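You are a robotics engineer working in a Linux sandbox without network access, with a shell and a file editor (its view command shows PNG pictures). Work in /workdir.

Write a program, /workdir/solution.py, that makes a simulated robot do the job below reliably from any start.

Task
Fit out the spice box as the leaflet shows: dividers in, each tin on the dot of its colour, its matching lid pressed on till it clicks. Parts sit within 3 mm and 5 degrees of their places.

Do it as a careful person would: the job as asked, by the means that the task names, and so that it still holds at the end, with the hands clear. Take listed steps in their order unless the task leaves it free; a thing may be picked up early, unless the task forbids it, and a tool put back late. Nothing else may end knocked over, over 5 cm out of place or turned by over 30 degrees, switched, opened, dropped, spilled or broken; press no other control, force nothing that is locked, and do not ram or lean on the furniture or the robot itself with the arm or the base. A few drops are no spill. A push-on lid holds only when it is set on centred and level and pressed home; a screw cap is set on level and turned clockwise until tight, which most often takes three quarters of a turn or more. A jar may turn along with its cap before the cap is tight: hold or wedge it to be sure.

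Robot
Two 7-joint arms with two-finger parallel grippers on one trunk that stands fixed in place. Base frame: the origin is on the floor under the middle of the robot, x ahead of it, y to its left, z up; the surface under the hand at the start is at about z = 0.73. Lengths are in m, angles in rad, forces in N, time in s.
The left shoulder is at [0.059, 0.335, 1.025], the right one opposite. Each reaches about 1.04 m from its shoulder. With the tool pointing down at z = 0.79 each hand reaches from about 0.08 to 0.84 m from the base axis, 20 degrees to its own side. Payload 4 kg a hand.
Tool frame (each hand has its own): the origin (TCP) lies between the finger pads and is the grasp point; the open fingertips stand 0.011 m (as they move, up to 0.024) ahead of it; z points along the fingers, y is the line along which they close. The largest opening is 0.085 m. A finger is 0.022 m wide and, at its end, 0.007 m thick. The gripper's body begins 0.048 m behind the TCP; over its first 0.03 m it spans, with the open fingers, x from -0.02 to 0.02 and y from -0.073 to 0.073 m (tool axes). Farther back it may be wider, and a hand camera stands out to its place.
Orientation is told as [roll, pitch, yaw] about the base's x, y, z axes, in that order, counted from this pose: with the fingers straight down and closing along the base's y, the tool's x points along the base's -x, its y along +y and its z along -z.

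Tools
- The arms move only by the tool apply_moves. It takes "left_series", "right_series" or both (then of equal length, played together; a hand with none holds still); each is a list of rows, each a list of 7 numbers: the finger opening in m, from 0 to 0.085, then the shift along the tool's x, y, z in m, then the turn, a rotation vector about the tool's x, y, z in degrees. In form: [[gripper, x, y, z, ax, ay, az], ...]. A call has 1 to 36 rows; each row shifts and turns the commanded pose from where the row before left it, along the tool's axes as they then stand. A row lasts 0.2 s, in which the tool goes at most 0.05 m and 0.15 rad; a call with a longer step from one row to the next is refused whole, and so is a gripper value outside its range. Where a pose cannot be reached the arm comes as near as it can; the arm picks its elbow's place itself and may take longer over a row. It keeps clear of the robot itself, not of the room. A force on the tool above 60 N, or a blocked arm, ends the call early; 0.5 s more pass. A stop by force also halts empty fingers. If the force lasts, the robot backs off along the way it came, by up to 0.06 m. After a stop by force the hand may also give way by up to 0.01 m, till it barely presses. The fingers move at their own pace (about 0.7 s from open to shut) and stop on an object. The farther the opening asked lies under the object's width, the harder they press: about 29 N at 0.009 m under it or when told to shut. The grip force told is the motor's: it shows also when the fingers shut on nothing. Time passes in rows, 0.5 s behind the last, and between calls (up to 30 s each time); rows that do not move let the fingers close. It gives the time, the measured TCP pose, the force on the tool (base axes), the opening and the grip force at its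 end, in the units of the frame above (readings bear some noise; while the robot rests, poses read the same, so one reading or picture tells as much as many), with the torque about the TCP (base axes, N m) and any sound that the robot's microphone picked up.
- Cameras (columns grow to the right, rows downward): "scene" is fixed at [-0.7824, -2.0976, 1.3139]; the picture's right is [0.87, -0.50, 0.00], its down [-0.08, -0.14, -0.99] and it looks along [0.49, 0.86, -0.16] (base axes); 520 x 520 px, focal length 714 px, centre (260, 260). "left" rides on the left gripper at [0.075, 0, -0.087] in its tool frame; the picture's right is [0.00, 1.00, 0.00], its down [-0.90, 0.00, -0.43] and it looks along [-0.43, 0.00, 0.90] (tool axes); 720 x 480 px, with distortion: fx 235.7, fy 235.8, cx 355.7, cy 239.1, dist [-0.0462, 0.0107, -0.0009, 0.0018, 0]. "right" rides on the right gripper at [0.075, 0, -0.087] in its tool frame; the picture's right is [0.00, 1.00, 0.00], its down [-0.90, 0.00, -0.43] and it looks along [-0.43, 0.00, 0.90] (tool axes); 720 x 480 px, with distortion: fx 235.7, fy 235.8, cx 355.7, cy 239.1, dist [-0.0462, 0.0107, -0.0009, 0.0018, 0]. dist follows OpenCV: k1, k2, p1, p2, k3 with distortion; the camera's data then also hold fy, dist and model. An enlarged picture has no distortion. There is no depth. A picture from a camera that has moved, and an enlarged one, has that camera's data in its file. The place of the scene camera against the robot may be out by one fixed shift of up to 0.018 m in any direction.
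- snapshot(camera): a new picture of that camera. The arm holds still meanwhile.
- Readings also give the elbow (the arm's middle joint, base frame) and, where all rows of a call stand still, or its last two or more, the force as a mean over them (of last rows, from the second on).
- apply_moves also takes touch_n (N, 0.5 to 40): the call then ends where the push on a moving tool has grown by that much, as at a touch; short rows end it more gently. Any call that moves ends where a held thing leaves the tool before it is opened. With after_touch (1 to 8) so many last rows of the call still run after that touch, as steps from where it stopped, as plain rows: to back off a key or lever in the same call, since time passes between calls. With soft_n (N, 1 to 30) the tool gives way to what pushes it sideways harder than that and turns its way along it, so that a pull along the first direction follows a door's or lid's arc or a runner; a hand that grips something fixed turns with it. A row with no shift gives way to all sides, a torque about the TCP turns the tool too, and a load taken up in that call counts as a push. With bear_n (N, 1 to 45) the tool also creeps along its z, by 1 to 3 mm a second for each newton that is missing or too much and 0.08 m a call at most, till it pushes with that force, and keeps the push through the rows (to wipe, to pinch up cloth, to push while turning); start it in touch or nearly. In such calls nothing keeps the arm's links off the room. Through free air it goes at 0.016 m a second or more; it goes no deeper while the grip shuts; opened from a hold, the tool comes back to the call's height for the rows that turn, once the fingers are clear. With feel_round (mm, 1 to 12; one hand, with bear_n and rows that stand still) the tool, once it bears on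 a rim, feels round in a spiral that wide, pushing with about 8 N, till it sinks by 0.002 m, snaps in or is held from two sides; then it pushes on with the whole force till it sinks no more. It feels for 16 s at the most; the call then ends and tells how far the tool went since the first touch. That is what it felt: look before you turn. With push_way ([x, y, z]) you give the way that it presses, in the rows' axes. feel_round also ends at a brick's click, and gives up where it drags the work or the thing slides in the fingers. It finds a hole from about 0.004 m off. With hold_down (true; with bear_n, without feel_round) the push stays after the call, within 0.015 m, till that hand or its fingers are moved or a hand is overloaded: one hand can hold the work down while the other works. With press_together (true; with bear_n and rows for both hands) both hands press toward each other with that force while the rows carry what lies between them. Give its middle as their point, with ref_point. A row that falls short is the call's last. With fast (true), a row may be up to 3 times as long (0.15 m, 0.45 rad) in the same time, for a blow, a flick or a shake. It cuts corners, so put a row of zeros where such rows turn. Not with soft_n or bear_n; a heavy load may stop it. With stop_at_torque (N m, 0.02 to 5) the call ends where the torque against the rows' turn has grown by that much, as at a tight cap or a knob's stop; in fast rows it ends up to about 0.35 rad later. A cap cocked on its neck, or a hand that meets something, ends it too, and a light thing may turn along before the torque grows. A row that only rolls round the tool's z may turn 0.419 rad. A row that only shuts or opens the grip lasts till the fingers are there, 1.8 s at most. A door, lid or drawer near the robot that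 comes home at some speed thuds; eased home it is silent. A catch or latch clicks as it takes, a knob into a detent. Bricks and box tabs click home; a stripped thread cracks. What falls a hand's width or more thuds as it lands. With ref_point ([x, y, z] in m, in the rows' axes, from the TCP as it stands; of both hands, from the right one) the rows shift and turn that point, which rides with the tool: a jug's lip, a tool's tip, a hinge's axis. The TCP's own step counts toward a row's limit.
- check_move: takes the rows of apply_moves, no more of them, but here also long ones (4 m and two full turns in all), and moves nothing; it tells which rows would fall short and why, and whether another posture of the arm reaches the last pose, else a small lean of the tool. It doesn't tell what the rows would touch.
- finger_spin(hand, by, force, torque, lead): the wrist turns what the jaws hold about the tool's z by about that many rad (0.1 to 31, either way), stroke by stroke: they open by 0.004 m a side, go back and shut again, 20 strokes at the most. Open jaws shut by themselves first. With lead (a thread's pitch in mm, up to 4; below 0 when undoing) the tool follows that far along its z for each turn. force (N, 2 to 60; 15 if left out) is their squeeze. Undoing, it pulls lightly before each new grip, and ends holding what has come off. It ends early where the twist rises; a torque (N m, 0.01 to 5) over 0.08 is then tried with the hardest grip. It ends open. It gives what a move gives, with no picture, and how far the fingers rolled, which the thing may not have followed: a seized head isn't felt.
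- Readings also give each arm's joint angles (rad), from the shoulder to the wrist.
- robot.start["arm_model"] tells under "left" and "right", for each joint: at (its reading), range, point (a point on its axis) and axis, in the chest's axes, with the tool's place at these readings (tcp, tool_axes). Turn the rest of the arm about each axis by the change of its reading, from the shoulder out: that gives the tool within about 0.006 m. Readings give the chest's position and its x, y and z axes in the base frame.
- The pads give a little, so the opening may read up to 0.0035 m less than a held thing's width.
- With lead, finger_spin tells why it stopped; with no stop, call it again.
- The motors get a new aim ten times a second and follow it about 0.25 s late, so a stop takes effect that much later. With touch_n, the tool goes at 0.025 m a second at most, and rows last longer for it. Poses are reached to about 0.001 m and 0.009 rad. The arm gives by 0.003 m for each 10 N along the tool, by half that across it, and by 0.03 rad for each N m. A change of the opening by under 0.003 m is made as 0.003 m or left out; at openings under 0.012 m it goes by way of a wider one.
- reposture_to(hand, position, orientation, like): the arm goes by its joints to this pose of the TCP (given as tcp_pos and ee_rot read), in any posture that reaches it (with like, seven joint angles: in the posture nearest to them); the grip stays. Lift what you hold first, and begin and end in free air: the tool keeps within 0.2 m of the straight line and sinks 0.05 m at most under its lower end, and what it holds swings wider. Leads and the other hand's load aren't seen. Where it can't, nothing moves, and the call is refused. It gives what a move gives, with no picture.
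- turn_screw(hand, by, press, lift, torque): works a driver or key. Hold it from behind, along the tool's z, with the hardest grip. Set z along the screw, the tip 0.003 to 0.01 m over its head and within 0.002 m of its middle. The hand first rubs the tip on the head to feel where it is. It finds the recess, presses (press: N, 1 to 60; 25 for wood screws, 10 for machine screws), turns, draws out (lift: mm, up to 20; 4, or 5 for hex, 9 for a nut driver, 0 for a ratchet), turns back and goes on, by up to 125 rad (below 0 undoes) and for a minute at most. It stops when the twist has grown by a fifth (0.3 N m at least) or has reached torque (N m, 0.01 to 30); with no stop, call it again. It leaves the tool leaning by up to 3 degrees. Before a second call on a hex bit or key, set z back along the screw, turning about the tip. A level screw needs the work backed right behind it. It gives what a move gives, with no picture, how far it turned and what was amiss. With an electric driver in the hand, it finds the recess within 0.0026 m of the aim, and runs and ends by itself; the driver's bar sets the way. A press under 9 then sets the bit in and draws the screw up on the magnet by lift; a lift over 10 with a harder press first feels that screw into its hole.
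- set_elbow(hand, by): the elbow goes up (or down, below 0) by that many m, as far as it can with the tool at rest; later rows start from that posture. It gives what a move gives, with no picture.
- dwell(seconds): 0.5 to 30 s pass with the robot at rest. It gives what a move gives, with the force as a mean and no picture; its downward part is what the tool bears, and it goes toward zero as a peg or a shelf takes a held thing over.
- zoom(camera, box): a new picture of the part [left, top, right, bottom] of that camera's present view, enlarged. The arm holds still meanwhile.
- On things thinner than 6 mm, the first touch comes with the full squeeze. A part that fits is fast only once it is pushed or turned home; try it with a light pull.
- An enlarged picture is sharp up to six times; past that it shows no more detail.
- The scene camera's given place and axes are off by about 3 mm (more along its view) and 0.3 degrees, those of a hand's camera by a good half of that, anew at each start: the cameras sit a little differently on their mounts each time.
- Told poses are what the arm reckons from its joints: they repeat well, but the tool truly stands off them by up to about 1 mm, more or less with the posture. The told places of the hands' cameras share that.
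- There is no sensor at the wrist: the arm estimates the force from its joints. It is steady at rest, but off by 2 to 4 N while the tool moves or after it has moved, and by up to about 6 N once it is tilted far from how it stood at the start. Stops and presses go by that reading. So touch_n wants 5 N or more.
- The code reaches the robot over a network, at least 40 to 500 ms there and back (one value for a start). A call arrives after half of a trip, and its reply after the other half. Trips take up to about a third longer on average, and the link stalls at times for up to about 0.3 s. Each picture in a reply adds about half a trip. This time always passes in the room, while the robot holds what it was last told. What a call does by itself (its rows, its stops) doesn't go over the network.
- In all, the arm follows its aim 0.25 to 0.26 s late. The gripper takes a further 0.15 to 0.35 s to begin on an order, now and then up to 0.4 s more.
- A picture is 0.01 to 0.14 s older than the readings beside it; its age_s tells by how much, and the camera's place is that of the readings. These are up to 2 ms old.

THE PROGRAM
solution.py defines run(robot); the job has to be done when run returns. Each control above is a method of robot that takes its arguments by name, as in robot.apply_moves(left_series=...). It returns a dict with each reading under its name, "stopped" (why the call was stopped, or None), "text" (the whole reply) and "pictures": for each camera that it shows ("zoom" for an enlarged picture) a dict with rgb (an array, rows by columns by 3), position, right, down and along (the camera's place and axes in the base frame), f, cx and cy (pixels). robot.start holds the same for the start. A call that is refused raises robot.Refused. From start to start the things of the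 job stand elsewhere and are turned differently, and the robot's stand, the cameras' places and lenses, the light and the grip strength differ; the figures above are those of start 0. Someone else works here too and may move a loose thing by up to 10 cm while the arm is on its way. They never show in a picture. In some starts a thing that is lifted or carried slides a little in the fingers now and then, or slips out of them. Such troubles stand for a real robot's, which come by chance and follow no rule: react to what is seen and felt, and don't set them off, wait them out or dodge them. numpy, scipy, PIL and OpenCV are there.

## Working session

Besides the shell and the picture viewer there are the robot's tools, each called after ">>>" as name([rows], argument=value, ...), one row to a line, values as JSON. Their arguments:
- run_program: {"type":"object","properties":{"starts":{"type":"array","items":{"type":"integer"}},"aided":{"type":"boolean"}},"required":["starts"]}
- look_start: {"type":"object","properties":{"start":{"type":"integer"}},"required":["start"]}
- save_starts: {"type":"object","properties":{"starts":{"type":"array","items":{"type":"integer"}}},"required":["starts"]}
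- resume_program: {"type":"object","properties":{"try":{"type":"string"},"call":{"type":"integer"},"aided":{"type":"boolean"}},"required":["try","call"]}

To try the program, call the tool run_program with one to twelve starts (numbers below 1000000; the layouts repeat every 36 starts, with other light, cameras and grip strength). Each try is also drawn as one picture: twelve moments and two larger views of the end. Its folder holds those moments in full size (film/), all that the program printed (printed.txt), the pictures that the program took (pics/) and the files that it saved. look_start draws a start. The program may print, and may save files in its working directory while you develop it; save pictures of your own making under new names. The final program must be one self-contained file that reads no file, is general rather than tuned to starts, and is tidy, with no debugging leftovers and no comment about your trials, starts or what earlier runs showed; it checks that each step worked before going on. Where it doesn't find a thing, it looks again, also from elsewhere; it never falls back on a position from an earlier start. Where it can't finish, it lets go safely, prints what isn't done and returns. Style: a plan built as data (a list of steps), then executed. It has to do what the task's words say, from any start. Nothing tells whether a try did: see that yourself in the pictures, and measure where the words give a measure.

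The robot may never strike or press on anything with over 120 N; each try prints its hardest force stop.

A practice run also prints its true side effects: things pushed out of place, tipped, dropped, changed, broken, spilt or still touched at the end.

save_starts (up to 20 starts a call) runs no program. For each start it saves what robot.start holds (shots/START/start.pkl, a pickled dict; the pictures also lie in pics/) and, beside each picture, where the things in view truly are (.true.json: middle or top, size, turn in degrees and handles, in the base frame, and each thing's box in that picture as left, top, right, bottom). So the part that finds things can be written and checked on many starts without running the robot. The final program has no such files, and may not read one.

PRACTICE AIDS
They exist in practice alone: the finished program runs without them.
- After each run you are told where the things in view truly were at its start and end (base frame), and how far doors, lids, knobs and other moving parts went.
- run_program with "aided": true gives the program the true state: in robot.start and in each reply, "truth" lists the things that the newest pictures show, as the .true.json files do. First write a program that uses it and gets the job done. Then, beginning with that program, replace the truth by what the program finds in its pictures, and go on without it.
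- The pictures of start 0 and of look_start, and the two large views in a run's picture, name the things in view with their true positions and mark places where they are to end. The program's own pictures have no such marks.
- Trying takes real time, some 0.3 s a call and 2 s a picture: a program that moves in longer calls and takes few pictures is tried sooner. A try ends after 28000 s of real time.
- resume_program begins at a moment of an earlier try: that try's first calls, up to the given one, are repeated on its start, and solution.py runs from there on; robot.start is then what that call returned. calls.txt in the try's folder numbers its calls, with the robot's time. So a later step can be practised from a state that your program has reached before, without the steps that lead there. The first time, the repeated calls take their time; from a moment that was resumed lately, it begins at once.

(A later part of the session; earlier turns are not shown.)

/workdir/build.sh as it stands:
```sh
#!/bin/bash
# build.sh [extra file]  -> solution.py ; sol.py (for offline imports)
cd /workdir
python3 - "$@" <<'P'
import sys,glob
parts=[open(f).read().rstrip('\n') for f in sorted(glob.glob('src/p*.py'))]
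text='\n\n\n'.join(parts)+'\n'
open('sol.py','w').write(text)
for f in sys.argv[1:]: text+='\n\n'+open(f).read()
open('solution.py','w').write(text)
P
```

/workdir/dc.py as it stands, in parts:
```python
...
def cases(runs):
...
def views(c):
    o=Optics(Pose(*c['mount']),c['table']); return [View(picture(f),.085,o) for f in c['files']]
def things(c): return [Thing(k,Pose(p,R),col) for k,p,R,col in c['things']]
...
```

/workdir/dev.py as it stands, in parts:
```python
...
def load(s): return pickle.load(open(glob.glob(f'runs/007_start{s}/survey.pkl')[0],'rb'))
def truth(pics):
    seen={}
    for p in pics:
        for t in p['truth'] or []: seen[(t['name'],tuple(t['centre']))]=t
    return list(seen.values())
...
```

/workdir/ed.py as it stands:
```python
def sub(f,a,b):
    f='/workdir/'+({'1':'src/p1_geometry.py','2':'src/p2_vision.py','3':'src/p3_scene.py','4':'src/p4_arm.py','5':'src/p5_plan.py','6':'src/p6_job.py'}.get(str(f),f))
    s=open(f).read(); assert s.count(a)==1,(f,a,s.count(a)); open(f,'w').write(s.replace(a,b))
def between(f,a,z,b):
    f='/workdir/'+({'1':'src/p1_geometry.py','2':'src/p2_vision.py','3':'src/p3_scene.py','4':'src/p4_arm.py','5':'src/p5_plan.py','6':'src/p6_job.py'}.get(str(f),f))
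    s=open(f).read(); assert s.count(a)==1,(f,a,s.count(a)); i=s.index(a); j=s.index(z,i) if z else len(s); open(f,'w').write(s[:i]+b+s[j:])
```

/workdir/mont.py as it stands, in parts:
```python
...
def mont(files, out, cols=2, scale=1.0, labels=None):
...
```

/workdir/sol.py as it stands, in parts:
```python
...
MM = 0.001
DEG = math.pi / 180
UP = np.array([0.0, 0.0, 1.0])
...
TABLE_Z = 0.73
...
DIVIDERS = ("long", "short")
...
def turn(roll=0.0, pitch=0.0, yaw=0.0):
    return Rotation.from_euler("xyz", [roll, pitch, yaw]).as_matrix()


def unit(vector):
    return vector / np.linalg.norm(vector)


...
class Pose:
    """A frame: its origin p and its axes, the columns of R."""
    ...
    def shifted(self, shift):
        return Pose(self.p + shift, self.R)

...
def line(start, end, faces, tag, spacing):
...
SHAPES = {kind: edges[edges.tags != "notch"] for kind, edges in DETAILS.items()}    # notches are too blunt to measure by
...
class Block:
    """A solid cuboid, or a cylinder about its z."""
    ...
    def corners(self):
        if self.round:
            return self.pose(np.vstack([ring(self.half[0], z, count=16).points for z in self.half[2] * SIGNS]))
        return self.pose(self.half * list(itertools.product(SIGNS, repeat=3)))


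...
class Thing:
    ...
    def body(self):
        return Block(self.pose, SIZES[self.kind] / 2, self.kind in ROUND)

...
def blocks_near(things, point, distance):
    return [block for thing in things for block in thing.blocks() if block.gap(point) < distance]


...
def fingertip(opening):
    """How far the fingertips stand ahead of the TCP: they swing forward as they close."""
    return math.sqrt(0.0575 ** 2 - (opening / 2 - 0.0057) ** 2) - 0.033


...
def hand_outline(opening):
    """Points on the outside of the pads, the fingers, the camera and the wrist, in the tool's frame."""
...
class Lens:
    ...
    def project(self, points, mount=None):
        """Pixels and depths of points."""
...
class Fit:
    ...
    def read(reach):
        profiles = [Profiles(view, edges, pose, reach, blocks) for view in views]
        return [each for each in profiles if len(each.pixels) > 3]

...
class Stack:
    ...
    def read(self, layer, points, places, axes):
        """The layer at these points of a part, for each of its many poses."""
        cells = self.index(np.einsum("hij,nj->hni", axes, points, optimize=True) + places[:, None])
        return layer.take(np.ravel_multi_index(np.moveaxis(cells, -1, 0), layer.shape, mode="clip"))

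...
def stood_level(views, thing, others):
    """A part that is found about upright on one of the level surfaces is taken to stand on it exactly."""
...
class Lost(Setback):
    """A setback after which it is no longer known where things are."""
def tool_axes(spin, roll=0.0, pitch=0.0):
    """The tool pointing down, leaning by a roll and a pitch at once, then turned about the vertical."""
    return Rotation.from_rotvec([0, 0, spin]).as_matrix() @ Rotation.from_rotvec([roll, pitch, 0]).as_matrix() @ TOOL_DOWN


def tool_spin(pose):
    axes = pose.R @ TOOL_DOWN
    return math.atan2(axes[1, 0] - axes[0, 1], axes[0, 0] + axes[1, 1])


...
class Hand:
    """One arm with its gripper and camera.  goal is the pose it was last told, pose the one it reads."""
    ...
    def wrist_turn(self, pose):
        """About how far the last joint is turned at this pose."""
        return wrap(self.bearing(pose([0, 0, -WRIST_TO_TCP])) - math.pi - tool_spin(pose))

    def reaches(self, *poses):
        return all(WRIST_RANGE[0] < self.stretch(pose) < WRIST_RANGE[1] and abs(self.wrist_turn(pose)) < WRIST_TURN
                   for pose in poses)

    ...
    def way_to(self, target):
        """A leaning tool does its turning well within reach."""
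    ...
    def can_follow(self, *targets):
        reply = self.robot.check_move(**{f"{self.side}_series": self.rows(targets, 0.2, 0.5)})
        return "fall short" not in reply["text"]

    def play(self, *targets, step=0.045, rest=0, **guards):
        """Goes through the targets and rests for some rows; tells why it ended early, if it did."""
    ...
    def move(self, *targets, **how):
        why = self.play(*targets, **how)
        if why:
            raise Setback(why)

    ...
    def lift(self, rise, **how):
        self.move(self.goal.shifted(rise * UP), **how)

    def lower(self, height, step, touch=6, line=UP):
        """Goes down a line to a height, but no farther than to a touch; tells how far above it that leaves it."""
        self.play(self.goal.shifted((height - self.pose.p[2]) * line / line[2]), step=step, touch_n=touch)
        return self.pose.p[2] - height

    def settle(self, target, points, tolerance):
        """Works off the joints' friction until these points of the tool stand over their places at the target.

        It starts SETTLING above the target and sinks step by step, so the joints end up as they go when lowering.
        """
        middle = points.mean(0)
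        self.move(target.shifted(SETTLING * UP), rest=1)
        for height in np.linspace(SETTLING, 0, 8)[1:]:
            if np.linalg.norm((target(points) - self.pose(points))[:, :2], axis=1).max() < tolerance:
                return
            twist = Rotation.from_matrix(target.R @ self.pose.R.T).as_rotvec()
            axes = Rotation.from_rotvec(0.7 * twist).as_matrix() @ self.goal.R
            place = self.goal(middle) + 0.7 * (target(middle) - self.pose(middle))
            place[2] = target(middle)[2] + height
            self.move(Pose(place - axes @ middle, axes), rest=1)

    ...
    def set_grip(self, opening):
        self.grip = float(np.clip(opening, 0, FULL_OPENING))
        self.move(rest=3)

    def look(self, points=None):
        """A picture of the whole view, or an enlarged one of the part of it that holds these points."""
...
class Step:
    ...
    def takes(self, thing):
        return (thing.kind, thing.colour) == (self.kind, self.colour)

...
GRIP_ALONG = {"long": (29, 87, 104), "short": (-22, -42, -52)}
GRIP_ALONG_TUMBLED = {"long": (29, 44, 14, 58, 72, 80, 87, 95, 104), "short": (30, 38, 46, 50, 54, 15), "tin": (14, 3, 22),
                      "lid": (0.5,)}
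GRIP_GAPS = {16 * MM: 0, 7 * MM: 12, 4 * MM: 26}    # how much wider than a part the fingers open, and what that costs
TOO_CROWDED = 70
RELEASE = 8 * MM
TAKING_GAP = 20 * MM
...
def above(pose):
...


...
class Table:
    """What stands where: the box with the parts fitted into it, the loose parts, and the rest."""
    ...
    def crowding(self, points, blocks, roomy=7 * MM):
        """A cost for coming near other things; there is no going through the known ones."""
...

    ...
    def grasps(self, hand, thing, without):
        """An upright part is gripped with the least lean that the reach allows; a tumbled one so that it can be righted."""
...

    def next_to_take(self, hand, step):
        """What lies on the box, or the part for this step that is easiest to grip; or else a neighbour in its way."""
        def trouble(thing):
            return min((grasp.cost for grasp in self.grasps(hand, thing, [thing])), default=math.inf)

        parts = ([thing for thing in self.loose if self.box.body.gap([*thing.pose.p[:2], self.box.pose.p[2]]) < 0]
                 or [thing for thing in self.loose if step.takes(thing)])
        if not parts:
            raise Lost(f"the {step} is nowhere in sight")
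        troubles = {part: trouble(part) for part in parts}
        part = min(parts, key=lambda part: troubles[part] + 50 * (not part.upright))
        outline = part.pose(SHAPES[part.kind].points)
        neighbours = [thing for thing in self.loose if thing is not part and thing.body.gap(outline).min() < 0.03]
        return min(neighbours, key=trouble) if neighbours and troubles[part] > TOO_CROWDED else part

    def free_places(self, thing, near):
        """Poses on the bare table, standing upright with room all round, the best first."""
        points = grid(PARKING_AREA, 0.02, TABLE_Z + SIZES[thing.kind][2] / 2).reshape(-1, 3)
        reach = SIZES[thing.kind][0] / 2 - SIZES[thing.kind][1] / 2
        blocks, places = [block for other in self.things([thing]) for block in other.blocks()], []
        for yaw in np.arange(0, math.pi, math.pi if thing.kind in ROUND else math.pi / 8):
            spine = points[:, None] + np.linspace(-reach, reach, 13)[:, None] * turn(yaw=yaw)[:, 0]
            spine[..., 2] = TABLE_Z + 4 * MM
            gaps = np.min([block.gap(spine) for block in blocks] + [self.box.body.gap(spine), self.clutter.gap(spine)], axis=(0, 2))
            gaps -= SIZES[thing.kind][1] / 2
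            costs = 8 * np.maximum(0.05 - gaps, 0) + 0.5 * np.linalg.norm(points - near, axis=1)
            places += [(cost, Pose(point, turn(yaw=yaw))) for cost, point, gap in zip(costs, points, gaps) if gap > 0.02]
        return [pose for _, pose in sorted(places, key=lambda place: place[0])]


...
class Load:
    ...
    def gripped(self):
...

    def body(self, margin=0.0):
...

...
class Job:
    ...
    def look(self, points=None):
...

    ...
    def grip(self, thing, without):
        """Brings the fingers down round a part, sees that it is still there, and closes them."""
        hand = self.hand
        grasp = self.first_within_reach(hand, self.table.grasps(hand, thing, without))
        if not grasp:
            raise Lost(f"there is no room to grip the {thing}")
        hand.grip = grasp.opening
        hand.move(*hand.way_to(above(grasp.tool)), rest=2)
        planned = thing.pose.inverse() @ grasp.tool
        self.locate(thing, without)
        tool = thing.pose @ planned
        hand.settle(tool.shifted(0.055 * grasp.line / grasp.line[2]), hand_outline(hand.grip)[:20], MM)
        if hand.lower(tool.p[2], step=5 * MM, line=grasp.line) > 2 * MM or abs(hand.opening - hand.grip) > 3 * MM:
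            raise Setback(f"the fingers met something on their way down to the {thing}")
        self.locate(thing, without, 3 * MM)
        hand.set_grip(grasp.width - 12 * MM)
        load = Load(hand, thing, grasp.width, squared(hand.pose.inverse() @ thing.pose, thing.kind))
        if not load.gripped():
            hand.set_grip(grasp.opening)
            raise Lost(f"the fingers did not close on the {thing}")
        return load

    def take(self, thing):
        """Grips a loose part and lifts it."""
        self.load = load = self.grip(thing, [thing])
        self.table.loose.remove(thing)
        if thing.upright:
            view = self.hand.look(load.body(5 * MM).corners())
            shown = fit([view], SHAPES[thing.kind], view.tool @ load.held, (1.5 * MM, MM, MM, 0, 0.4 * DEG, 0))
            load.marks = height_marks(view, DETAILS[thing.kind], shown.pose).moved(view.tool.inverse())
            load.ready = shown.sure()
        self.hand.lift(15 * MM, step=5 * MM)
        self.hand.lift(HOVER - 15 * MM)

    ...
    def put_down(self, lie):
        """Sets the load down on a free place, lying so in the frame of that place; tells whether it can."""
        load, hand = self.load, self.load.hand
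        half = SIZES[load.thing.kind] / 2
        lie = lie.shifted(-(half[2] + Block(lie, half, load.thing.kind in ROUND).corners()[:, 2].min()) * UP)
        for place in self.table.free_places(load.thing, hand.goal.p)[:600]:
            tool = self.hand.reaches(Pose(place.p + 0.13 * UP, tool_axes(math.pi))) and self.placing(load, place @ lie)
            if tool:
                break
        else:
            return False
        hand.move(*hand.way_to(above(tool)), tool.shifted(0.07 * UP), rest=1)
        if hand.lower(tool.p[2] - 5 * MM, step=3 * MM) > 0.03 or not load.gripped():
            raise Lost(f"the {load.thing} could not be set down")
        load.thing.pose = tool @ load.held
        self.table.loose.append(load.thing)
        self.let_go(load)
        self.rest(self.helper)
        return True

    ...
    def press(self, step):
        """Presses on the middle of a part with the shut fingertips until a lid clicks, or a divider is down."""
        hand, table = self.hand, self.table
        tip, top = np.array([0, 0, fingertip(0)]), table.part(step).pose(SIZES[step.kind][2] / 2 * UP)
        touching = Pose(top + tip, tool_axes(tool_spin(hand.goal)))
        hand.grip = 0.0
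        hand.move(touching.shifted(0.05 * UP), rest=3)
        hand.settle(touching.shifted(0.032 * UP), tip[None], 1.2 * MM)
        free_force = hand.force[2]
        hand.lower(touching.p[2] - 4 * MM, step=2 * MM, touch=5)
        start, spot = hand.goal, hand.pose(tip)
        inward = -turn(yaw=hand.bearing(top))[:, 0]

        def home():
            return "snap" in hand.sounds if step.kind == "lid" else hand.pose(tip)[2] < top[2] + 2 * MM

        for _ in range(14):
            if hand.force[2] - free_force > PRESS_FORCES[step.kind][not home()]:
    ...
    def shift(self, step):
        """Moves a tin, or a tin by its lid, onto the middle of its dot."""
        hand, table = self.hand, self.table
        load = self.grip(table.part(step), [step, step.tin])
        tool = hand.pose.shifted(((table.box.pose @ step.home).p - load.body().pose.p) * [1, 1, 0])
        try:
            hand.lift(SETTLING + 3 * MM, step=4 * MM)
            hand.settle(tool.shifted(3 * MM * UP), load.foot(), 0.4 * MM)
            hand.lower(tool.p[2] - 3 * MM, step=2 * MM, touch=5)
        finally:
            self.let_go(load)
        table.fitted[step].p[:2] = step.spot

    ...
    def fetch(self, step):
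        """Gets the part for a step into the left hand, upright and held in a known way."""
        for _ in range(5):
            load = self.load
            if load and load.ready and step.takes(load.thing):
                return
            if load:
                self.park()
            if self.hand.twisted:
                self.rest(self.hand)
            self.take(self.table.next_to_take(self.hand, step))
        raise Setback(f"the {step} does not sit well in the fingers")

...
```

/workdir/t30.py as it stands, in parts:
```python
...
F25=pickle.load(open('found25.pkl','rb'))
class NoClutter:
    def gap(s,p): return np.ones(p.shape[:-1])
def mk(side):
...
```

```bash
cd /workdir; python3 - <<'E'
from ed import *
sub(5,'''"tin": (14, 3, 22),
                      "lid": (0.5,)}''','''"tin": (14, 3, 22),
                      "lid": (0.5, 5, 9)}''')
E
./build.sh; time python3 t30.py 2>&1 | cut -c1-230
```

```text
10.1 tin t45 c26 w42+7 r,p[0. 0.] R0 M 0s | 10.2 tin t178 c11 w42+16 r,p[-1. -0.] R10 M194 0s | 10.5 lid t28 c49 w48+16 r,p[-0. -0.] R45 M 0s
10.6 lid t0 c1 w48+16 r,p[0. 0.] R0 M 0s | 10.7 lid t0 c0 w48+16 r,p[0. 0.] R0 M 0s | 12.0 lid t177 c11 w48+16 r,p[1. 0.] R10 M145 0s
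12.1 lid t90 c10 w14+16 r,p[-0. -0.] R10 M87 1s | 12.2 lid t0 c1 w48+16 r,p[0. 0.] R0 M 0s | 12.3 lid t174 c16 w48+16 r,p[ 0. -0.] R10 M145 0s
12.5 lid t168 c11 w48+16 r,p[0. 0.] R10 M150 0s | 23.0 long t50 NONE | 23.1 short t90 c24 w32+16 r,p[0. 6.] R10 M128 0s
23.2 short t90 c16 w32+16 r,p[-0. -0.] R10 M128 0s | 23.3 short t89 NONE | 23.4 tin t91 c11 w42+16 r,p[0. 0.] R10 M30 1s
23.5 tin t90 c24 w42+16 r,p[-0.  0.] R10 M123 1s | 23.6 tin t72 c33 w42+16 r,p[-0. -6.] R10 M29 1s | 23.7 lid t177 c16 w48+16 r,p[ 3. -0.] R10 M143 0s
23.8 lid t0 c0 w48+16 r,p[0. 0.] R0 M 0s | 23.9 lid t178 c11 w48+16 r,p[0. 0.] R10 M145 0s | 27.0 long t9 c2 w8+16 r,p[ 0. -0.] R0 M 1s
27.1 short t178 c21 w8+16 r,p[2. 0.] R10 M198 0s | 27.2 short t5 c1 w8+16 r,p[0. 0.] R0 M 0s | 27.3 tin t90 c27 w58+16 r,p[0. 0.] R10 M56 1s
27.4 tin t89 c10 w42+16 r,p[0. 0.] R10 M27 1s | 27.5 tin t89 c11 w42+16 r,p[0. 0.] R10 M110 1s | 27.6 lid t179 c11 w48+16 r,p[-1.  0.] R10 M143 0s
27.7 lid t145 c24 w48+16 r,p[0. 0.] R10 M79 0s | 27.8 lid t19 c26 w48+16 r,p[  9. -12.] R0 M 0s | 27.9 lid t0 c0 w48+16 r,p[0. 0.] R0 M 0s
28.0 long t0 NONE | 28.1 short t82 c23 w32+16 r,p[-8. -0.] R10 M15 0s | 28.2 short t82 c23 w32+16 r,p[-8. -0.] R10 M15 0s
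28.3 tin t90 c10 w58+16 r,p[-0.  0.] R10 M56 1s | 28.4 tin t92 c27 w42+16 r,p[0. 0.] R10 M32 1s | 28.5 tin t91 c12 w58+16 r,p[-1. -0.] R10 M55 1s
28.6 lid t178 c12 w48+16 r,p[-1.  0.] R10 M145 0s | 28.7 lid t22 c30 w48+16 r,p[  6. -12.] R0 M 0s | 28.8 lid t163 NONE
28.9 lid t28 c31 w48+16 r,p[  0. -30.] R0 M 0s | t9.0 tin t0 c0 w42+16 r,p[0. 0.] R0 M 0s | t9.3 tin t92 c11 w42+16 r,p[0. 0.] R10 M26 1s
t9.4 lid t0 c0 w48+16 r,p[0. 0.] R0 M 0s | t9.5 lid t178 NONE
real	0m10.681s
user	0m19.896s
sys	0m0.353s
```

```bash
cd /workdir; cat > t34.py <<'E'
from dc import *
ims=[];names=[]
for c in cases(sorted(glob.glob('runs/025_*'))):
    if c['name'] in('23.0','23.3','28.0','28.8','t9.5','10.5'):
        t=c['true']; print(c['name'],t and (t['centre'],t['tilt'],t['yaw']), [(k,np.round(p,3),round(Pose(p,R).yaw/DEG)) for k,p,R,col in c['things'][:2]])
        p=np.array(t['centre'] if t else c['spot'])
        for v in views(c)[:4:2]:
            u=v.project(p)[0]
            s=(150 if c['kind']=='long' else 100)/.25*v.data['f']/1000/170
            ims.append(cv2.warpAffine(v.data['rgb'][...,::-1],np.array([[1/s,0,170-u[0]/s],[0,1/s,170-u[1]/s]]),(340,340),flags=cv2.INTER_AREA)); names.append(c['name'])
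mont(ims,'view/a.png',4,1.0,names)
E
python3 t34.py
```

```text
10.5 None [('box', array([0.46, 0.23, 0.75]), -8), ('rack', array([0.69, 0.28, 0.74]), 91)]
23.0 ([0.651, 0.355, 0.743], 50, -90.0) [('box', array([0.57, 0.33, 0.75]), -92), ('rack', array([0.72, 0.35, 0.74]), 90)]
23.3 ([0.722, 0.197, 0.734], 90, 178.0) [('box', array([0.57, 0.33, 0.75]), -92), ('rack', array([0.72, 0.35, 0.74]), 90)]
28.0 ([0.632, 0.295, 0.746], 0, -89.0) [('box', array([0.55, 0.3 , 0.75]), -92), ('rack', array([0.71, 0.28, 0.74]), 90)]
28.8 None [('box', array([0.55, 0.3 , 0.75]), -92), ('rack', array([0.71, 0.28, 0.74]), 90)]
t9.5 None [('box', array([0.56, 0.4 , 0.75]), -90), ('rack', array([0.72, 0.4 , 0.74]), 90)]
```

View /workdir/view/a.png

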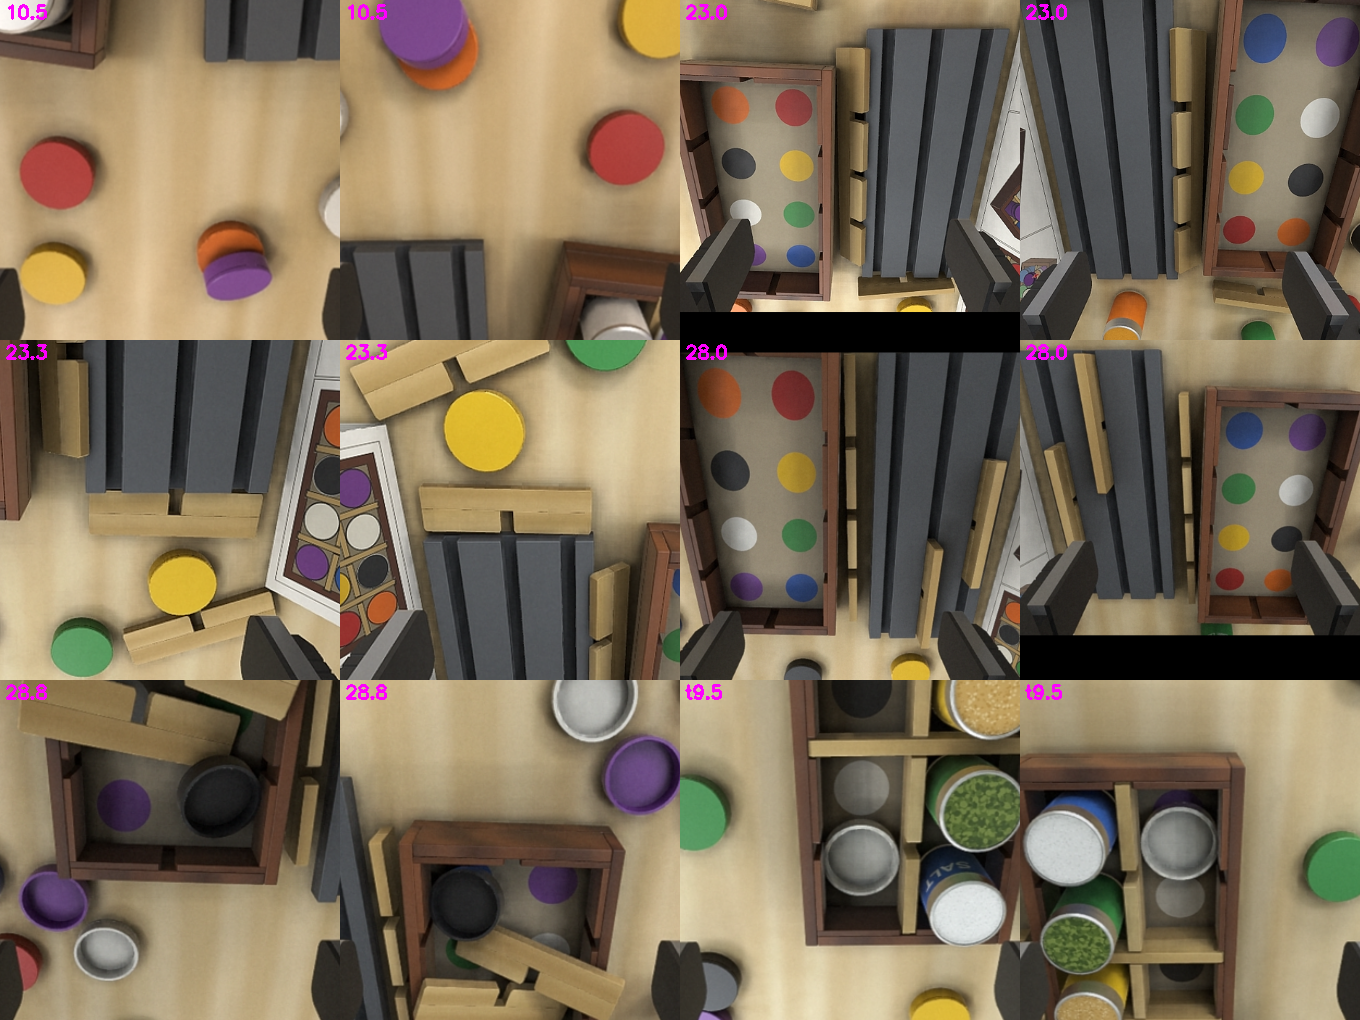

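```bash
cd /workdir; grep -n "== yellow lid" runs/029_start29/log.txt | head; awk '/== yellow lid/{c++} c>=1{print; n++} n>46{exit}' runs/029_start29/log.txt | grep -v "fit \|choice\|settle" | cut -c1-170
```

```text
562:[815 1467s] == yellow lid
579:[834 1493s] == yellow lid
812:[1205 2138s] == yellow lid
[815 1467s] == yellow lid
[820 1476s]    lower to 753 left=-1.0 went=62.9 drift=[ 0.  -0.4] F=[-1.3 -0.2  2.2] w=64.8/64.2
[822 1479s]    grip 36 -> 47.6
[823 1479s]       TRUE held yellow lid off(tool) [ 1.22  0.75 -0.25] tilt 0/0.1 yaw 92.0/-164.9
[828 1486s]       TRUE held yellow lid off(tool) [ 2.07 -0.31 -4.39] tilt 0/0.2 yaw 31.0/132.9
[829 1486s]       TRUE held yellow lid off(tool) [ 1.8  -0.08 -4.37] tilt 0/0.0 yaw 31.0/132.9
[831 1488s]       TRUE held yellow lid off(tool) [ 2.01 -0.13 -4.57] tilt 0/0.2 yaw 31.0/132.9
[831 1488s]    marks [(33,(0.0)),(37,(0.11))] 0.0 pic 257
[831 1488s] SETBACK Setback the yellow lid has slid in the fingers
[834 1493s] == yellow lid
[834 1493s]    park yellow lid
[837 1501s]    lower to 748 left=3.9 went=69.9 drift=[0.7 0.3] F=[-1.1 -0.6  2.8] w=47.6/36.2
[838 1503s]    grip 56 -> 56.8
[840 1506s]    put_down True 0
[845 1513s]    lower to 753 left=0.0 went=61.4 drift=[ 0.9 -0.5] F=[0.1 0.  0.1] w=64.4/64.2
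[847 1515s]    grip 36 -> 47.9
[848 1515s]       TRUE held yellow lid off(tool) [ 1.38  1.16 -0.26] tilt 0/0.1 yaw 63.0/179.9
[853 1521s]       TRUE held yellow lid off(tool) [0.88 1.02 0.09] tilt 0/0.2 yaw 105.0/-137.5
[854 1521s]       TRUE held yellow lid off(tool) [ 0.99  0.79 -0.14] tilt 0/0.0 yaw 105.0/-137.6
[856 1524s]       TRUE held yellow lid off(tool) [ 0.89  1.53 -0.42] tilt 0/0.2 yaw 105.0/-137.6
[856 1524s]    marks [(33,(1.0)),(39,(0.85))] 0.0 pic 263
[859 1529s]    lower to 816 left=3.5 went=18.7 drift=[0.9 0.2] F=[-1.   0.4  3.6] w=47.9/36.2
[860 1531s]    NEWS apply_moves ['heard: snap']
[860 1531s]    grip 56 -> 56.4
[865 1542s]    lower to 829 left=3.4 went=39.5 drift=[-0.6  0.3] F=[-1.8 -1.2 -1.2] w=0.0/0.0
[866 1544s]       press tip [584.06 312.34 808.24] F [-3.5 -1.1  5.1]
[867 1545s]       press tip [584.03 312.3  808.04] F [-3.1 -0.2  9.5]
[868 1547s]       press tip [584.36 312.23 807.94] F [-4.2 -0.1 14.6]
```

```bash
cd /workdir; sed -n 579,625p runs/029_start29/log.txt | tail -18 | cut -c1-170; sed -n 812,818p runs/029_start29/log.txt | cut -c1-170; python3 - <<'E'
import pickle,glob,collections
for run in sorted(glob.glob('runs/02[679]_*')):
    try: T=pickle.load(open(run+'/truth.pkl','rb'))
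    except Exception: continue
    h=collections.defaultdict(list)
    for p,ts in T:
        for t in ts:
            if 'lid' in t['name'] and .8<=t['centre'][2]<=.8035 and t['tilt']<3:
                z=round(t['centre'][2]*1000)-800
                if not h[t['name']] or h[t['name']][-1]!=z: h[t['name']].append(z)
    print(run[5:],{k[:3]:''.join(map(str,v)) for k,v in h.items()})
E
```

```text
[868 1547s]       press tip [584.36 312.23 807.94] F [-4.2 -0.1 14.6]
[869 1548s]       press tip [584.43 312.19 807.84] F [-3.7 -1.2 21.8]
[872 1551s]    fit locate box pic264 d=[0.08 0.09 0.  ] r=[ 0.    0.   -0.03] sup=0.98 top=0.98 end=0.98 n=177
[873 1551s]    fit locate lid pic265 d=[-0.89  0.76  0.  ] r=[0. 0. 0.] sup=0.99 top=0.99 end=0.00 n=109
[873 1551s]    MISPLACED yellow lid 0.06 [-0.03  0.05 -0.  ]
[873 1551s] == red lid
[874 1551s]    choice left 60 cost 0.0 at [424.33  12.98 753.48] ang [135.   0.   0.] open 64 [ 0.15  0.61  0.21  1.44 -0.13  1.1  -0.68]
[876 1556s]    fit locate lid pic266 d=[0.45 0.2  0.  ] r=[0. 0. 0.] sup=1.00 top=1.00 end=0.00 n=110
[877 1558s]    settle n=1 err=0.54 dz=5.9
[878 1561s]    lower to 753 left=-0.9 went=61.8 drift=[1.  0.4] F=[-1.1  1.2  1.1] w=64.8/64.2
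[879 1561s]    fit locate lid pic267 d=[-0.25 -0.01  0.  ] r=[0. 0. 0.] sup=0.99 top=1.00 end=0.00 n=118
[880 1564s]    grip 36 -> 48.5
[881 1564s]       TRUE held red lid off(tool) [ 1.15 -0.18 -0.25] tilt 0/0.3 yaw -111.0/134.9
[881 1564s]    fit take lid pic268 d=[-0.34  0.28  0.73] r=[-0.   -0.22  0.  ] sup=1.00 top=1.00 end=0.00 n=118
[884 1567s]    choice left 10 cost 0.7 at [589.7  370.93 818.81] ang [-137.36   -0.     -0.11] open 56 [ 0.58  0.64 -0.21  1.65  0.17  0.87 -0.07]
[886 1571s]       TRUE held red lid off(tool) [ 0.67  0.82 -0.88] tilt 1/0.1 yaw -24.0/-137.6
[886 1571s]    fit locate box pic269 d=[-0.1  -0.21  0.  ] r=[0. 0. 0.] sup=0.97 top=0.96 end=0.98 n=144
[887 1571s]       TRUE held red lid off(tool) [ 0.59  1.05 -0.69] tilt 0/0.0 yaw -24.0/-137.6
[1205 2138s] == yellow lid
[1207 2140s]    fit locate box pic357 d=[ 0.19 -0.05  0.  ] r=[ 0.    0.   -0.01] sup=0.98 top=0.97 end=1.00 n=136
[1208 2140s]    fit locate lid pic358 d=[-0.28 -0.9   0.  ] r=[0. 0. 0.] sup=0.97 top=1.00 end=0.00 n=111
[1208 2140s]    MISPLACED yellow lid 0.94 [-0.86 -0.39 -0.  ]
[1208 2140s] == red lid
[1210 2143s]    fit locate box pic359 d=[-0.1 -0.1  0. ] r=[ 0.    0.   -0.01] sup=0.98 top=0.97 end=1.00 n=149
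[1211 2143s]    fit locate lid pic360 d=[ 0.01 -0.28  0.  ] r=[0. 0. 0.] sup=0.96 top=1.00 end=0.00 n=111
026_start14 {'gre': '1', 'yel': '1', 'red': '1'}
026_start15 {'gre': '1', 'yel': '1', 'red': '1'}
026_start18 {'gre': '1', 'yel': '1', 'red': '1'}
026_start3 {'gre': '1', 'yel': '1', 'red': '1'}
026_start7 {'gre': '1', 'yel': '1', 'red': '1'}
026_start9 {'blu': '1', 'gre': '1', 'yel': '1', 'red': '1'}
027_start17 {'gre': '1', 'yel': '1', 'red': '1'}
027_start19 {'gre': '1', 'yel': '1', 'red': '1'}
027_start20 {'gre': '1', 'yel': '1', 'red': '2'}
027_start21 {'gre': '1', 'yel': '1', 'red': '1'}
027_start26 {'gre': '1', 'yel': '1', 'red': '1'}
029_start24 {}
029_start29 {'gre': '1', 'yel': '2', 'red': '1'}
029_start30 {'gre': '1', 'yel': '1', 'red': '1'}
029_start31 {}
029_start32 {'gre': '1', 'yel': '1', 'red': '1'}
029_start33 {'gre': '1', 'yel': '1', 'red': '1'}
```

```bash
cd /workdir; cat > t35.py <<'E'
import re,glob,sys,numpy as np
for run in sys.argv[1:]:
    L=open(run+'/log.txt').read().split('] == ')
    out=[]
    for b in L:
        if 'press tip' not in b or 'lid' not in b.split('\n')[0]: continue
        s=''
        for l in b.split('\n'):
            if 'heard: snap' in l: s+=' *'
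            elif 'press tip' in l:
                v=[float(x) for x in re.findall(r'-?\d+\.\d*',l.split('tip')[1])]; s+=f' {v[2]-800:.1f}/{v[5]:.0f}'
            elif 'lower to 8' in l: s+=' L'+l.split('left=')[1].split()[0]
            elif 'grip 56' in l: s+=' o'
        print(run[5:],b.split('\n')[0][:3],s)
E
python3 t35.py runs/029_start29 runs/027_start20; echo; python3 t35.py runs/026* runs/027* runs/029* | grep -E '\* (o|L)' | wc -l;  python3 t35.py runs/026* runs/027* runs/029* | wc -l;  python3 t35.py runs/026* runs/027* runs/029* | grep -E '\* (o|L)'
```

```text
029_start29 blu  L4.2 o L3.0 7.7/6 7.4/12 7.3/17 * 6.3/20
029_start29 gre  L3.8 o L2.7 7.4/9 7.2/13 * 6.3/21
029_start29 yel  o L3.5 * o L3.4 8.2/5 8.0/10 7.9/15 7.8/22
029_start29 red  L3.5 o L3.0 7.7/8 7.3/15 * 6.4/20
029_start29 pur  L4.3 o L3.5 8.1/7 7.5/14 7.2/20 * 6.6/23
029_start29 whi  L4.3 o L3.2 7.9/9 7.6/16 * 6.5/22
029_start29 bla  L3.6 o L3.2 7.9/6 7.6/14 7.4/18 * 6.3/23
029_start29 ora  o L3.9 o L3.4 8.0/7 7.8/13 7.6/17 * 6.5/21
027_start20 gre  L4.2 o L3.3 8.1/5 7.8/11 7.8/16 * 6.6/18
027_start20 yel  L4.2 o L3.5 8.2/5 7.9/12 7.4/16 * 6.5/20
027_start20 pur  L4.3 o L3.4 8.1/5 7.8/12 7.2/17 * 6.2/21
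027_start20 whi  L3.6 o L3.2 7.9/9 7.6/15 * 6.5/21
027_start20 bla  L3.4 o L3.6 8.2/7 7.7/12 7.5/17 * 6.5/23
027_start20 ora  o L4.8 o L3.6 8.3/6 8.0/12 7.8/17 * 6.9/20

2
118
029_start29 yel  o L3.5 * o L3.4 8.2/5 8.0/10 7.9/15 7.8/22
029_start32 bla  L4.4 o * L4.3 9.1/8 8.9/15 8.7/20
```

```bash
cd /workdir; awk '/== black lid/{c++} c==1{print}' runs/029_start32/log.txt | grep -v "fit \|choice" | head -24 | cut -c1-170; echo;  awk '/== red lid/{c++} c>=1{print}' runs/027_start20/log.txt | grep -B9 -A3 -m1 snap | grep -v "fit \|choice" | cut -c1-170; echo;  awk '/== blue lid/{c++} c>=1{print}' runs/027_start20/log.txt | grep -B9 -A3 -m1 snap | grep -v "fit \|choice" | cut -c1-170
```

```text
[1070 2076s] == black lid
[1074 2084s]    settle n=1 err=0.66 dz=6.4
[1075 2087s]    lower to 753 left=0.3 went=61.1 drift=[ 0.2 -0.3] F=[ 1.2 -0.2  2.7] w=64.7/64.2
[1077 2090s]    grip 36 -> 48.4
[1086 2099s]    marks [(31,(1.0)),(38,(1.0))] 0.0 pic 321
[1092 2107s]    settle n=6 err=0.40 dz=2.0
[1093 2110s]    lower to 815 left=4.4 went=14.6 drift=[ 1.  -0.4] F=[-1.7  1.3  2.2] w=48.4/36.2
[1094 2112s]    grip 56 -> 56.3
[1098 2118s]    settle n=1 err=0.90 dz=6.9
[1099 2124s]    NEWS apply_moves ['heard: snap']
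[1099 2124s]    lower to 829 left=4.3 went=38.6 drift=[0.3 0.8] F=[-0.4  0.2  2.9] w=0.0/0.0
[1100 2125s]       press tip [511.26 412.24 809.12] F [-0.4  0.8  7.7]
[1101 2126s]       press tip [511.43 412.34 808.92] F [-1.5  0.4 14.9]
[1102 2128s]       press tip [511.56 412.21 808.72] F [-2.   1.1 20.3]
[1106 2131s]    MISPLACED black lid 1.05 [-0.83 -0.64 -0.  ]
[1106 2131s] == orange lid
[1110 2137s]    settle n=1 err=0.91 dz=6.5
[1111 2141s]    lower to 753 left=0.2 went=61.3 drift=[0.3 0.4] F=[-0.5  0.4  2.6] w=64.7/64.2
[1113 2143s]    grip 36 -> 48.4
[1119 2151s]    NEWS apply_moves ['heard: thud']
[1119 2151s] DROPPED orange lid 0.49 [472.79 359.96 892.65]
[1119 2151s] SETBACK Setback injected drop
[1122 2155s] survey from pic 327
[1152 2200s] found True 1 box [540.54 382.17 754.  ] rpy[  0.     0.   -90.26] mount [-1.98  1.47  0.81] rpy[-0.06  0.07  0.03] table [5.11 0.26 0.08]

[1103 2167s]       TRUE held red lid off(tool) [ 1.76  0.23 -1.26] tilt 0/0.3 yaw -29.0/135.5
[1104 2167s]       TRUE held red lid off(tool) [ 1.48 -0.17 -1.21] tilt 0/0.0 yaw -29.0/135.6
[1106 2170s]       TRUE held red lid off(tool) [ 1.97 -0.67 -0.51] tilt 0/0.3 yaw -29.0/135.5
[1106 2170s]    marks 33 1.00 pic 329
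[1106 2170s]    marks 38 0.97 pic 329
[1110 2176s]    settle n=4 err=0.29 dz=3.2
[1111 2179s]    lower to 816 left=2.9 went=17.3 drift=[ 0.4 -0.2] F=[-0.9 -0.6  4.6] w=48.1/36.2
[1112 2181s]    NEWS apply_moves ['heard: snap']
[1112 2181s]    grip 56 -> 55.9
[1116 2187s]    settle n=1 err=0.34 dz=6.5
[1117 2190s]    lower to 829 left=2.8 went=11.7 drift=[-0.2  0.2] F=[-1.7 -1.8 -0.4] w=0.0/0.0

[985 1993s]    grip 36 -> 48.1
[994 2002s]    marks 33 1.00 pic 305
[994 2002s]    marks 38 1.00 pic 305
[1002 2014s]    settle n=8 err=0.70 dz=-0.3
[1003 2016s]    lower to 816 left=3.7 went=13.0 drift=[ 0.3 -0.2] F=[-0.3  0.9  5.3] w=48.1/36.2
[1004 2018s]    NEWS apply_moves ['heard: snap']
[1004 2018s]    grip 56 -> 56.7
[1008 2025s]    settle n=1 err=0.78 dz=6.6
[1009 2028s]    lower to 829 left=3.3 went=11.3 drift=[-0.8 -0.3] F=[-1.1  0.7  1.3] w=0.0/0.0
```

```bash
cd /workdir; python3 t35.py runs/029_start32; cat > x7.py <<'E'
def run(robot):
    hand=Hand(robot,'left'); 
    def tell(s):
        d=robot.snapshot(camera='left'); T=d['truth']; T=T if isinstance(T,list) else sum(T.values(),[])
        near=sorted((t for t in T if 'lid' in t['name'] or 'tin' in t['name']),key=lambda t:np.linalg.norm((t['centre']-hand.pose.p)[:2]))[:2]
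        print(s,np.round(hand.pose.p*1000,1),hand.force,round(hand.opening*1000,1),[(t['name'],t['centre'],t['tilt']) for t in near])
    tell('start'); top=hand.pose.p.copy()
    hand.grip=.056; hand.move(rest=4)
    ax=tool_axes(tool_spin(hand.pose))
    hand.move(Pose([*top[:2],.85],ax),rest=2); tell('low'); hand.look(Block(Pose([*top[:2],.8]),np.array([.03,.03,.02])).corners())
    hand.lower(.818,step=3*MM); hand.set_grip(.036); tell('grip')
    hand.lift(.02,step=4*MM,rest=2); tell('lifted'); hand.look(Block(Pose([*top[:2],.81]),np.array([.03,.03,.02])).corners())
E
./build.sh x7.py
```

```text
029_start32 blu  L4.1 o L4.3 9.0/7 8.8/12 8.4/17 * 7.5/21
029_start32 gre  o L3.7 o L3.8 8.5/9 8.3/14 8.5/19 * 7.1/23
029_start32 yel  L3.1 o L3.8 8.5/8 8.2/14 8.3/18 * 7.3/21
029_start32 red  L4.0 o L4.3 8.9/8 8.7/13 8.6/17 * 7.6/23
029_start32 pur  L3.9 o L4.1 8.7/11 8.5/16 8.2/22 * 7.3/25
029_start32 whi  L3.6 o L4.1 8.7/8 8.5/14 * 7.4/19 L-0.0 L3.0 o
029_start32 bla  L4.4 o * L4.3 9.1/8 8.9/15 8.7/20
029_start32 ora  o L4.2 o L4.1 8.8/9 8.5/17 8.2/21 * 7.4/25
```

>>> resume_program(try="029_start32", call=1106, aided=true)

```text
start 32: the program ran to its end; ended at 2147 s after 12 calls; force stops 0; side effects: sb black lid is still touched; picture: runs/031_start32/film.png
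truly, at the start (base frame, m): spice box middle [0.541, 0.383, 0.754], turned -90.0 degrees; long divider middle [0.671, 0.361, 0.754], turned -88.0 degrees; short divider middle [0.645, 0.682, 0.746], turned -92.0 degrees; short divider middle [0.713, 0.288, 0.754], turned -88.0 degrees; short divider middle [0.751, 0.363, 0.754], turned -88.0 degrees; red tin middle [0.359, 0.644, 0.759], turned 128.0 degrees; yellow tin middle [0.574, 0.741, 0.759], turned -66.0 degrees; green tin middle [0.606, 0.553, 0.759], turned -145.0 degrees; blue tin middle [0.66, 0.804, 0.759], turned -75.0 degrees; orange tin middle [0.413, 0.343, 0.759], turned -112.0 degrees; black tin middle [0.426, 0.582, 0.759], turned 90.0 degrees; white tin middle [0.497, 0.645, 0.759], turned -86.0 degrees; purple tin middle [0.396, 0.719, 0.759], turned -115.0 degrees; red lid middle [0.523, -0.031, 0.737], turned 118.0 degrees; yellow lid middle [0.714, 0.162, 0.737], turned 94.0 degrees; green lid middle [0.557, 0.146, 0.737], turned 33.0 degrees
truly, at the end (base frame, m): spice box middle [0.541, 0.383, 0.754], turned -90.0 degrees; long divider middle [0.54, 0.382, 0.762], turned 90.0 degrees; short divider middle [0.541, 0.44, 0.762], turned 180.0 degrees; short divider middle [0.541, 0.382, 0.762], turned 180.0 degrees; short divider middle [0.54, 0.325, 0.762], turned 180.0 degrees; red tin middle [0.57, 0.47, 0.775], turned 128.0 degrees; yellow tin middle [0.571, 0.41, 0.775], turned -71.0 degrees; blue tin middle [0.568, 0.296, 0.775], turned -106.0 degrees; orange tin middle [0.512, 0.469, 0.775], turned -67.0 degrees; black tin middle [0.511, 0.412, 0.794], turned 105.0 degrees; white tin middle [0.511, 0.354, 0.775], turned -72.0 degrees; purple tin middle [0.512, 0.296, 0.775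], turned -145.0 degrees; red lid middle [0.57, 0.47, 0.801], turned 128.0 degrees; yellow lid middle [0.571, 0.41, 0.801], turned 63.0 degrees; green lid middle [0.571, 0.353, 0.801], turned -105.0 degrees; blue lid middle [0.568, 0.296, 0.801], turned 92.0 degrees
start [511.2 412.1 917.7] [ 0.2  0.8 -0.1] 42.8 [('black tin', [0.512, 0.412, 0.775], 0), ('orange tin', [0.512, 0.469, 0.775], 0)]
low [510.9 412.5 850.2] [-1.6  0.4  2. ] 56.0 [('black tin', [0.512, 0.412, 0.775], 0), ('orange tin', [0.512, 0.469, 0.775], 0)]
grip [510.6 412.  819.4] [ 0.1 -0.6  3.1] 48.4 [('black tin', [0.512, 0.412, 0.775], 0), ('orange tin', [0.512, 0.469, 0.775], 0)]
lifted [510.1 412.  838.9] [-2.9 -0.1  0. ] 48.4 [('black tin', [0.511, 0.412, 0.794], 0), ('orange tin', [0.512, 0.469, 0.775], 0)]
```

```bash
cd /workdir; cp -r src src_v4; python3 - <<'E'
from ed import *
between(4,'    def lower(self, height','    def settle(','''    def lower(self, height, step, touches=(6,), line=UP):
        """Goes down a line to a height, trying once with each of these forces; tells how far above it that leaves it."""
        for touch in touches:
            self.play(self.goal.shifted((height - self.pose.p[2]) * line / line[2]), step=step, touch_n=touch)
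            if self.pose.p[2] - height < 7 * MM:
                break
        return self.pose.p[2] - height

''')
sub(6,'''        if hand.lower(tool.p[2], step=5 * MM, line=grasp.line) > 2 * MM or abs(hand.opening - hand.grip) > 3 * MM:
''','''        short_by = hand.lower(tool.p[2], step=5 * MM, touches=(6, 6), line=grasp.line)
        if short_by > 2 * MM or abs(hand.opening - hand.grip) > 3 * MM:
''')
sub(6,'hand.lower(touching.p[2] - 4 * MM, step=2 * MM, touch=5)','hand.lower(touching.p[2] - 4 * MM, step=2 * MM, touches=(5, 5))')
sub(6,'hand.lower(tool.p[2] - 3 * MM, step=2 * MM, touch=5)','hand.lower(tool.p[2] - 3 * MM, step=2 * MM, touches=(5, 5))')
sub(6,'''        hand.move(*hand.way_to(above(tool)), tool.shifted(0.07 * UP), rest=1)
        if hand.lower(tool.p[2] - 5 * MM, step=3 * MM) > 0.03 or not load.gripped():
            raise Lost(f"the {load.thing} could not be set down")
        load.thing.pose = tool @ load.held
''','''        high = above(tool).shifted(0.05 * UP)
        hand.move(*hand.way_to(high if hand.reaches(high) else above(tool)), rest=1)
        hand.lower(tool.p[2] + 0.02, step=5 * MM, touches=(6, 15, 15))       # firmly: that levels a part that hangs askew
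        hand.lower(tool.p[2] - 5 * MM, step=3 * MM, touches=(6, 15))
        if not load.gripped():
            raise Lost(f"the {load.thing} has slipped out of the fingers")
        load.thing.pose = tool @ load.held
''')
between(5,'    def next_to_take(','    def free_places(','''    def trouble(self, hand, thing, without):
        return min((grasp.cost for grasp in self.grasps(hand, thing, without)), default=math.inf)

    def next_to_take(self, hand, step):
        """What lies on the box, or the part for this step that is easiest to grip; or else a neighbour in its way."""
        @functools.cache
        def trouble(thing):
            return self.trouble(hand, thing, [thing])

        parts = ([thing for thing in self.loose if self.box.body.gap([*thing.pose.p[:2], self.box.pose.p[2]]) < 0]
                 or [thing for thing in self.loose if step.takes(thing)])
        if not parts:
            raise Lost(f"the {step} is nowhere in sight")
        part = min(parts, key=lambda part: trouble(part) + 50 * (not part.upright))
        if trouble(part) > CROWDED:
            outline = part.pose(SHAPES[part.kind].points)
            neighbours = [thing for thing in self.loose if thing is not part and thing.body.gap(outline).min() < 0.03]
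            part = min(neighbours, key=trouble, default=part)
        return part, trouble(part)

    def ways_out(self, hand, thing):
        """Level shifts, along a divider or any way for the rest, that bring a part to where it is easy to grip."""
        outline, blocks = thing.pose(SHAPES[thing.kind].points), blocks_near(self.things([thing]), thing.pose.p, 0.3)
        leeways = [min(block.gap(outline).min(), 0) - 2.5 * MM for block in blocks]
        for heading in thing.pose.yaw + np.arange(0, 360, 180 if thing.kind in DIVIDERS else 45) * DEG:
            for shift in np.outer(np.arange(0.03, 0.14, 0.02), turn(yaw=heading)[:, 0]):
                moved = replace(thing, pose=thing.pose.shifted(shift))
                if any(block.gap(outline + shift).min() < leeway for block, leeway in zip(blocks, leeways)):
                    break
                if self.trouble(hand, moved, [thing]) < 0.7 * CROWDED:
                    yield shift
                    break

    def shoves(self, hand, thing):
        """Strokes of the shut fingers that push a part out of a tight place, the best first: start, end, its shift."""
        outline, blocks = thing.pose(SHAPES[thing.kind].points), blocks_near(self.things([thing]), thing.pose.p, 0.35)
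        rated = []
        for shift in self.ways_out(hand, thing):
            ahead = unit(shift)
            rear = thing.pose.p + ahead * ((outline - thing.pose.p) @ ahead).min()
            for quarter, aside, depth in itertools.product(range(4), np.arange(-15, 16, 3) * MM, np.arange(5, 22, 4) * MM):
                tip = [*(rear - 0.022 * ahead + aside * np.cross(UP, ahead))[:2], outline[:, 2].max() - depth]
                start = Pose(tip + fingertip(0) * UP, tool_axes(math.atan2(ahead[1], ahead[0]) + quarter * math.pi / 2))
                end = start.shifted(shift + 0.011 * ahead)
                swept = np.linspace(start(hand_outline(0)), end(hand_outline(0)), 12).reshape(-1, 3)
                if tip[2] > TABLE_Z + 2 * MM and hand.reaches(above(start), above(end)) and thing.body.gap(swept).min() < -MM:
                    cost = self.crowding(swept, blocks) + (abs(aside) - depth + 0.2 * np.linalg.norm(shift)) / MM
                    rated.append((cost + hand.wrist_turn(start) ** 2, start, end, shift))
        return [stroke for cost, *stroke in sorted(rated, key=lambda stroke: stroke[0]) if cost < math.inf]

''')
sub(5,'TOO_CROWDED = 70\n','CROWDED, HEMMED_IN = 70, 90                         # costs of a grasp from which neighbours, or the part, are moved first\n')
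sub(6,'''    def take(self, thing):
''','''    def push_free(self, thing):
        """Pushes a part with the shut fingers to where there is room to grip it, if there is a way to."""
        hand = self.hand
        for start, end, shift in self.table.shoves(hand, thing)[:8]:
            if hand.can_follow(*hand.way_to(above(start)), start, end):
                hand.grip = 0.0
                hand.move(*hand.way_to(above(start)), rest=4)
                hand.settle(start.shifted(0.055 * UP), hand_outline(0)[:20], MM)
                if hand.lower(start.p[2], step=5 * MM, touches=(6, 6)) < 2 * MM:
                    hand.play(end, step=4 * MM, touch_n=10)
                    hand.move(hand.goal.shifted(-5 * MM * unit(shift)), step=4 * MM)
                    thing.pose = thing.pose.shifted(shift)
                raise Lost(f"the {thing} had to be pushed free")

    def take(self, thing):
''')
sub(6,'''            self.take(self.table.next_to_take(self.hand, step))
''','''            thing, trouble = self.table.next_to_take(self.hand, step)
            if trouble > HEMMED_IN:
                self.push_free(thing)
            self.take(thing)
''')
E
./build.sh; cat > t36.py <<'E'
from dc import *
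import time
exec(open('t30.py').read().split('def one')[0].split('\n',2)[2])
for c in cases(sorted(glob.glob('runs/025_*'))):
    if c['name'] not in('23.0','23.3','28.0','10.5'): continue
    p,R,m=F25[c['name']]
    O=things(c); T=Table(); T.box,T.rack=O[0],O[1]; T.loose=O[2:]; T.clutter=NoClutter()
    th=stood_level(views(c),Thing(c['kind'],Pose(p,R),c['colour']),O); t0=time.time(); h=mk('left')
    print(c['name'],th.pose.p.round(3),[w.round(3) for w in T.ways_out(h,th)],round(time.time()-t0))
    S=T.shoves(h,th); print('  ',len(S),round(time.time()-t0),[(s[0].p.round(3),round(tool_spin(s[0])/DEG),s[2].round(3)) for s in S[:2]])
E
python3 t36.py
```

```text
10.5 [ 0.66 -0.01  0.75] [array([-0.06, -0.04,  0.  ]), array([ 0.03, -0.01,  0.  ])] 4
   128 8 [(array([0.61, 0.  , 0.78]), 171, array([ 0.03, -0.01,  0.  ])), (array([0.61, 0.  , 0.78]), 81, array([ 0.03, -0.01,  0.  ]))]
23.0 [0.65 0.35 0.74] [] 4
   0 8 []
23.3 [0.72 0.2  0.73] [array([ 0.03, -0.  , -0.  ]), array([-0.03,  0.  ,  0.  ])] 1
   4 1 [(array([0.64, 0.19, 0.76]), 178, array([ 0.03, -0.  , -0.  ])), (array([0.64, 0.18, 0.76]), 88, array([ 0.03, -0.  , -0.  ]))]
28.0 [0.63 0.29 0.75] [array([ 0.  , -0.11, -0.  ])] 0
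   22 1 [(array([0.64, 0.43, 0.77]), -179, array([ 0.  , -0.11, -0.  ])), (array([0.64, 0.43, 0.78]), -179, array([ 0.  , -0.11, -0.  ]))]
```

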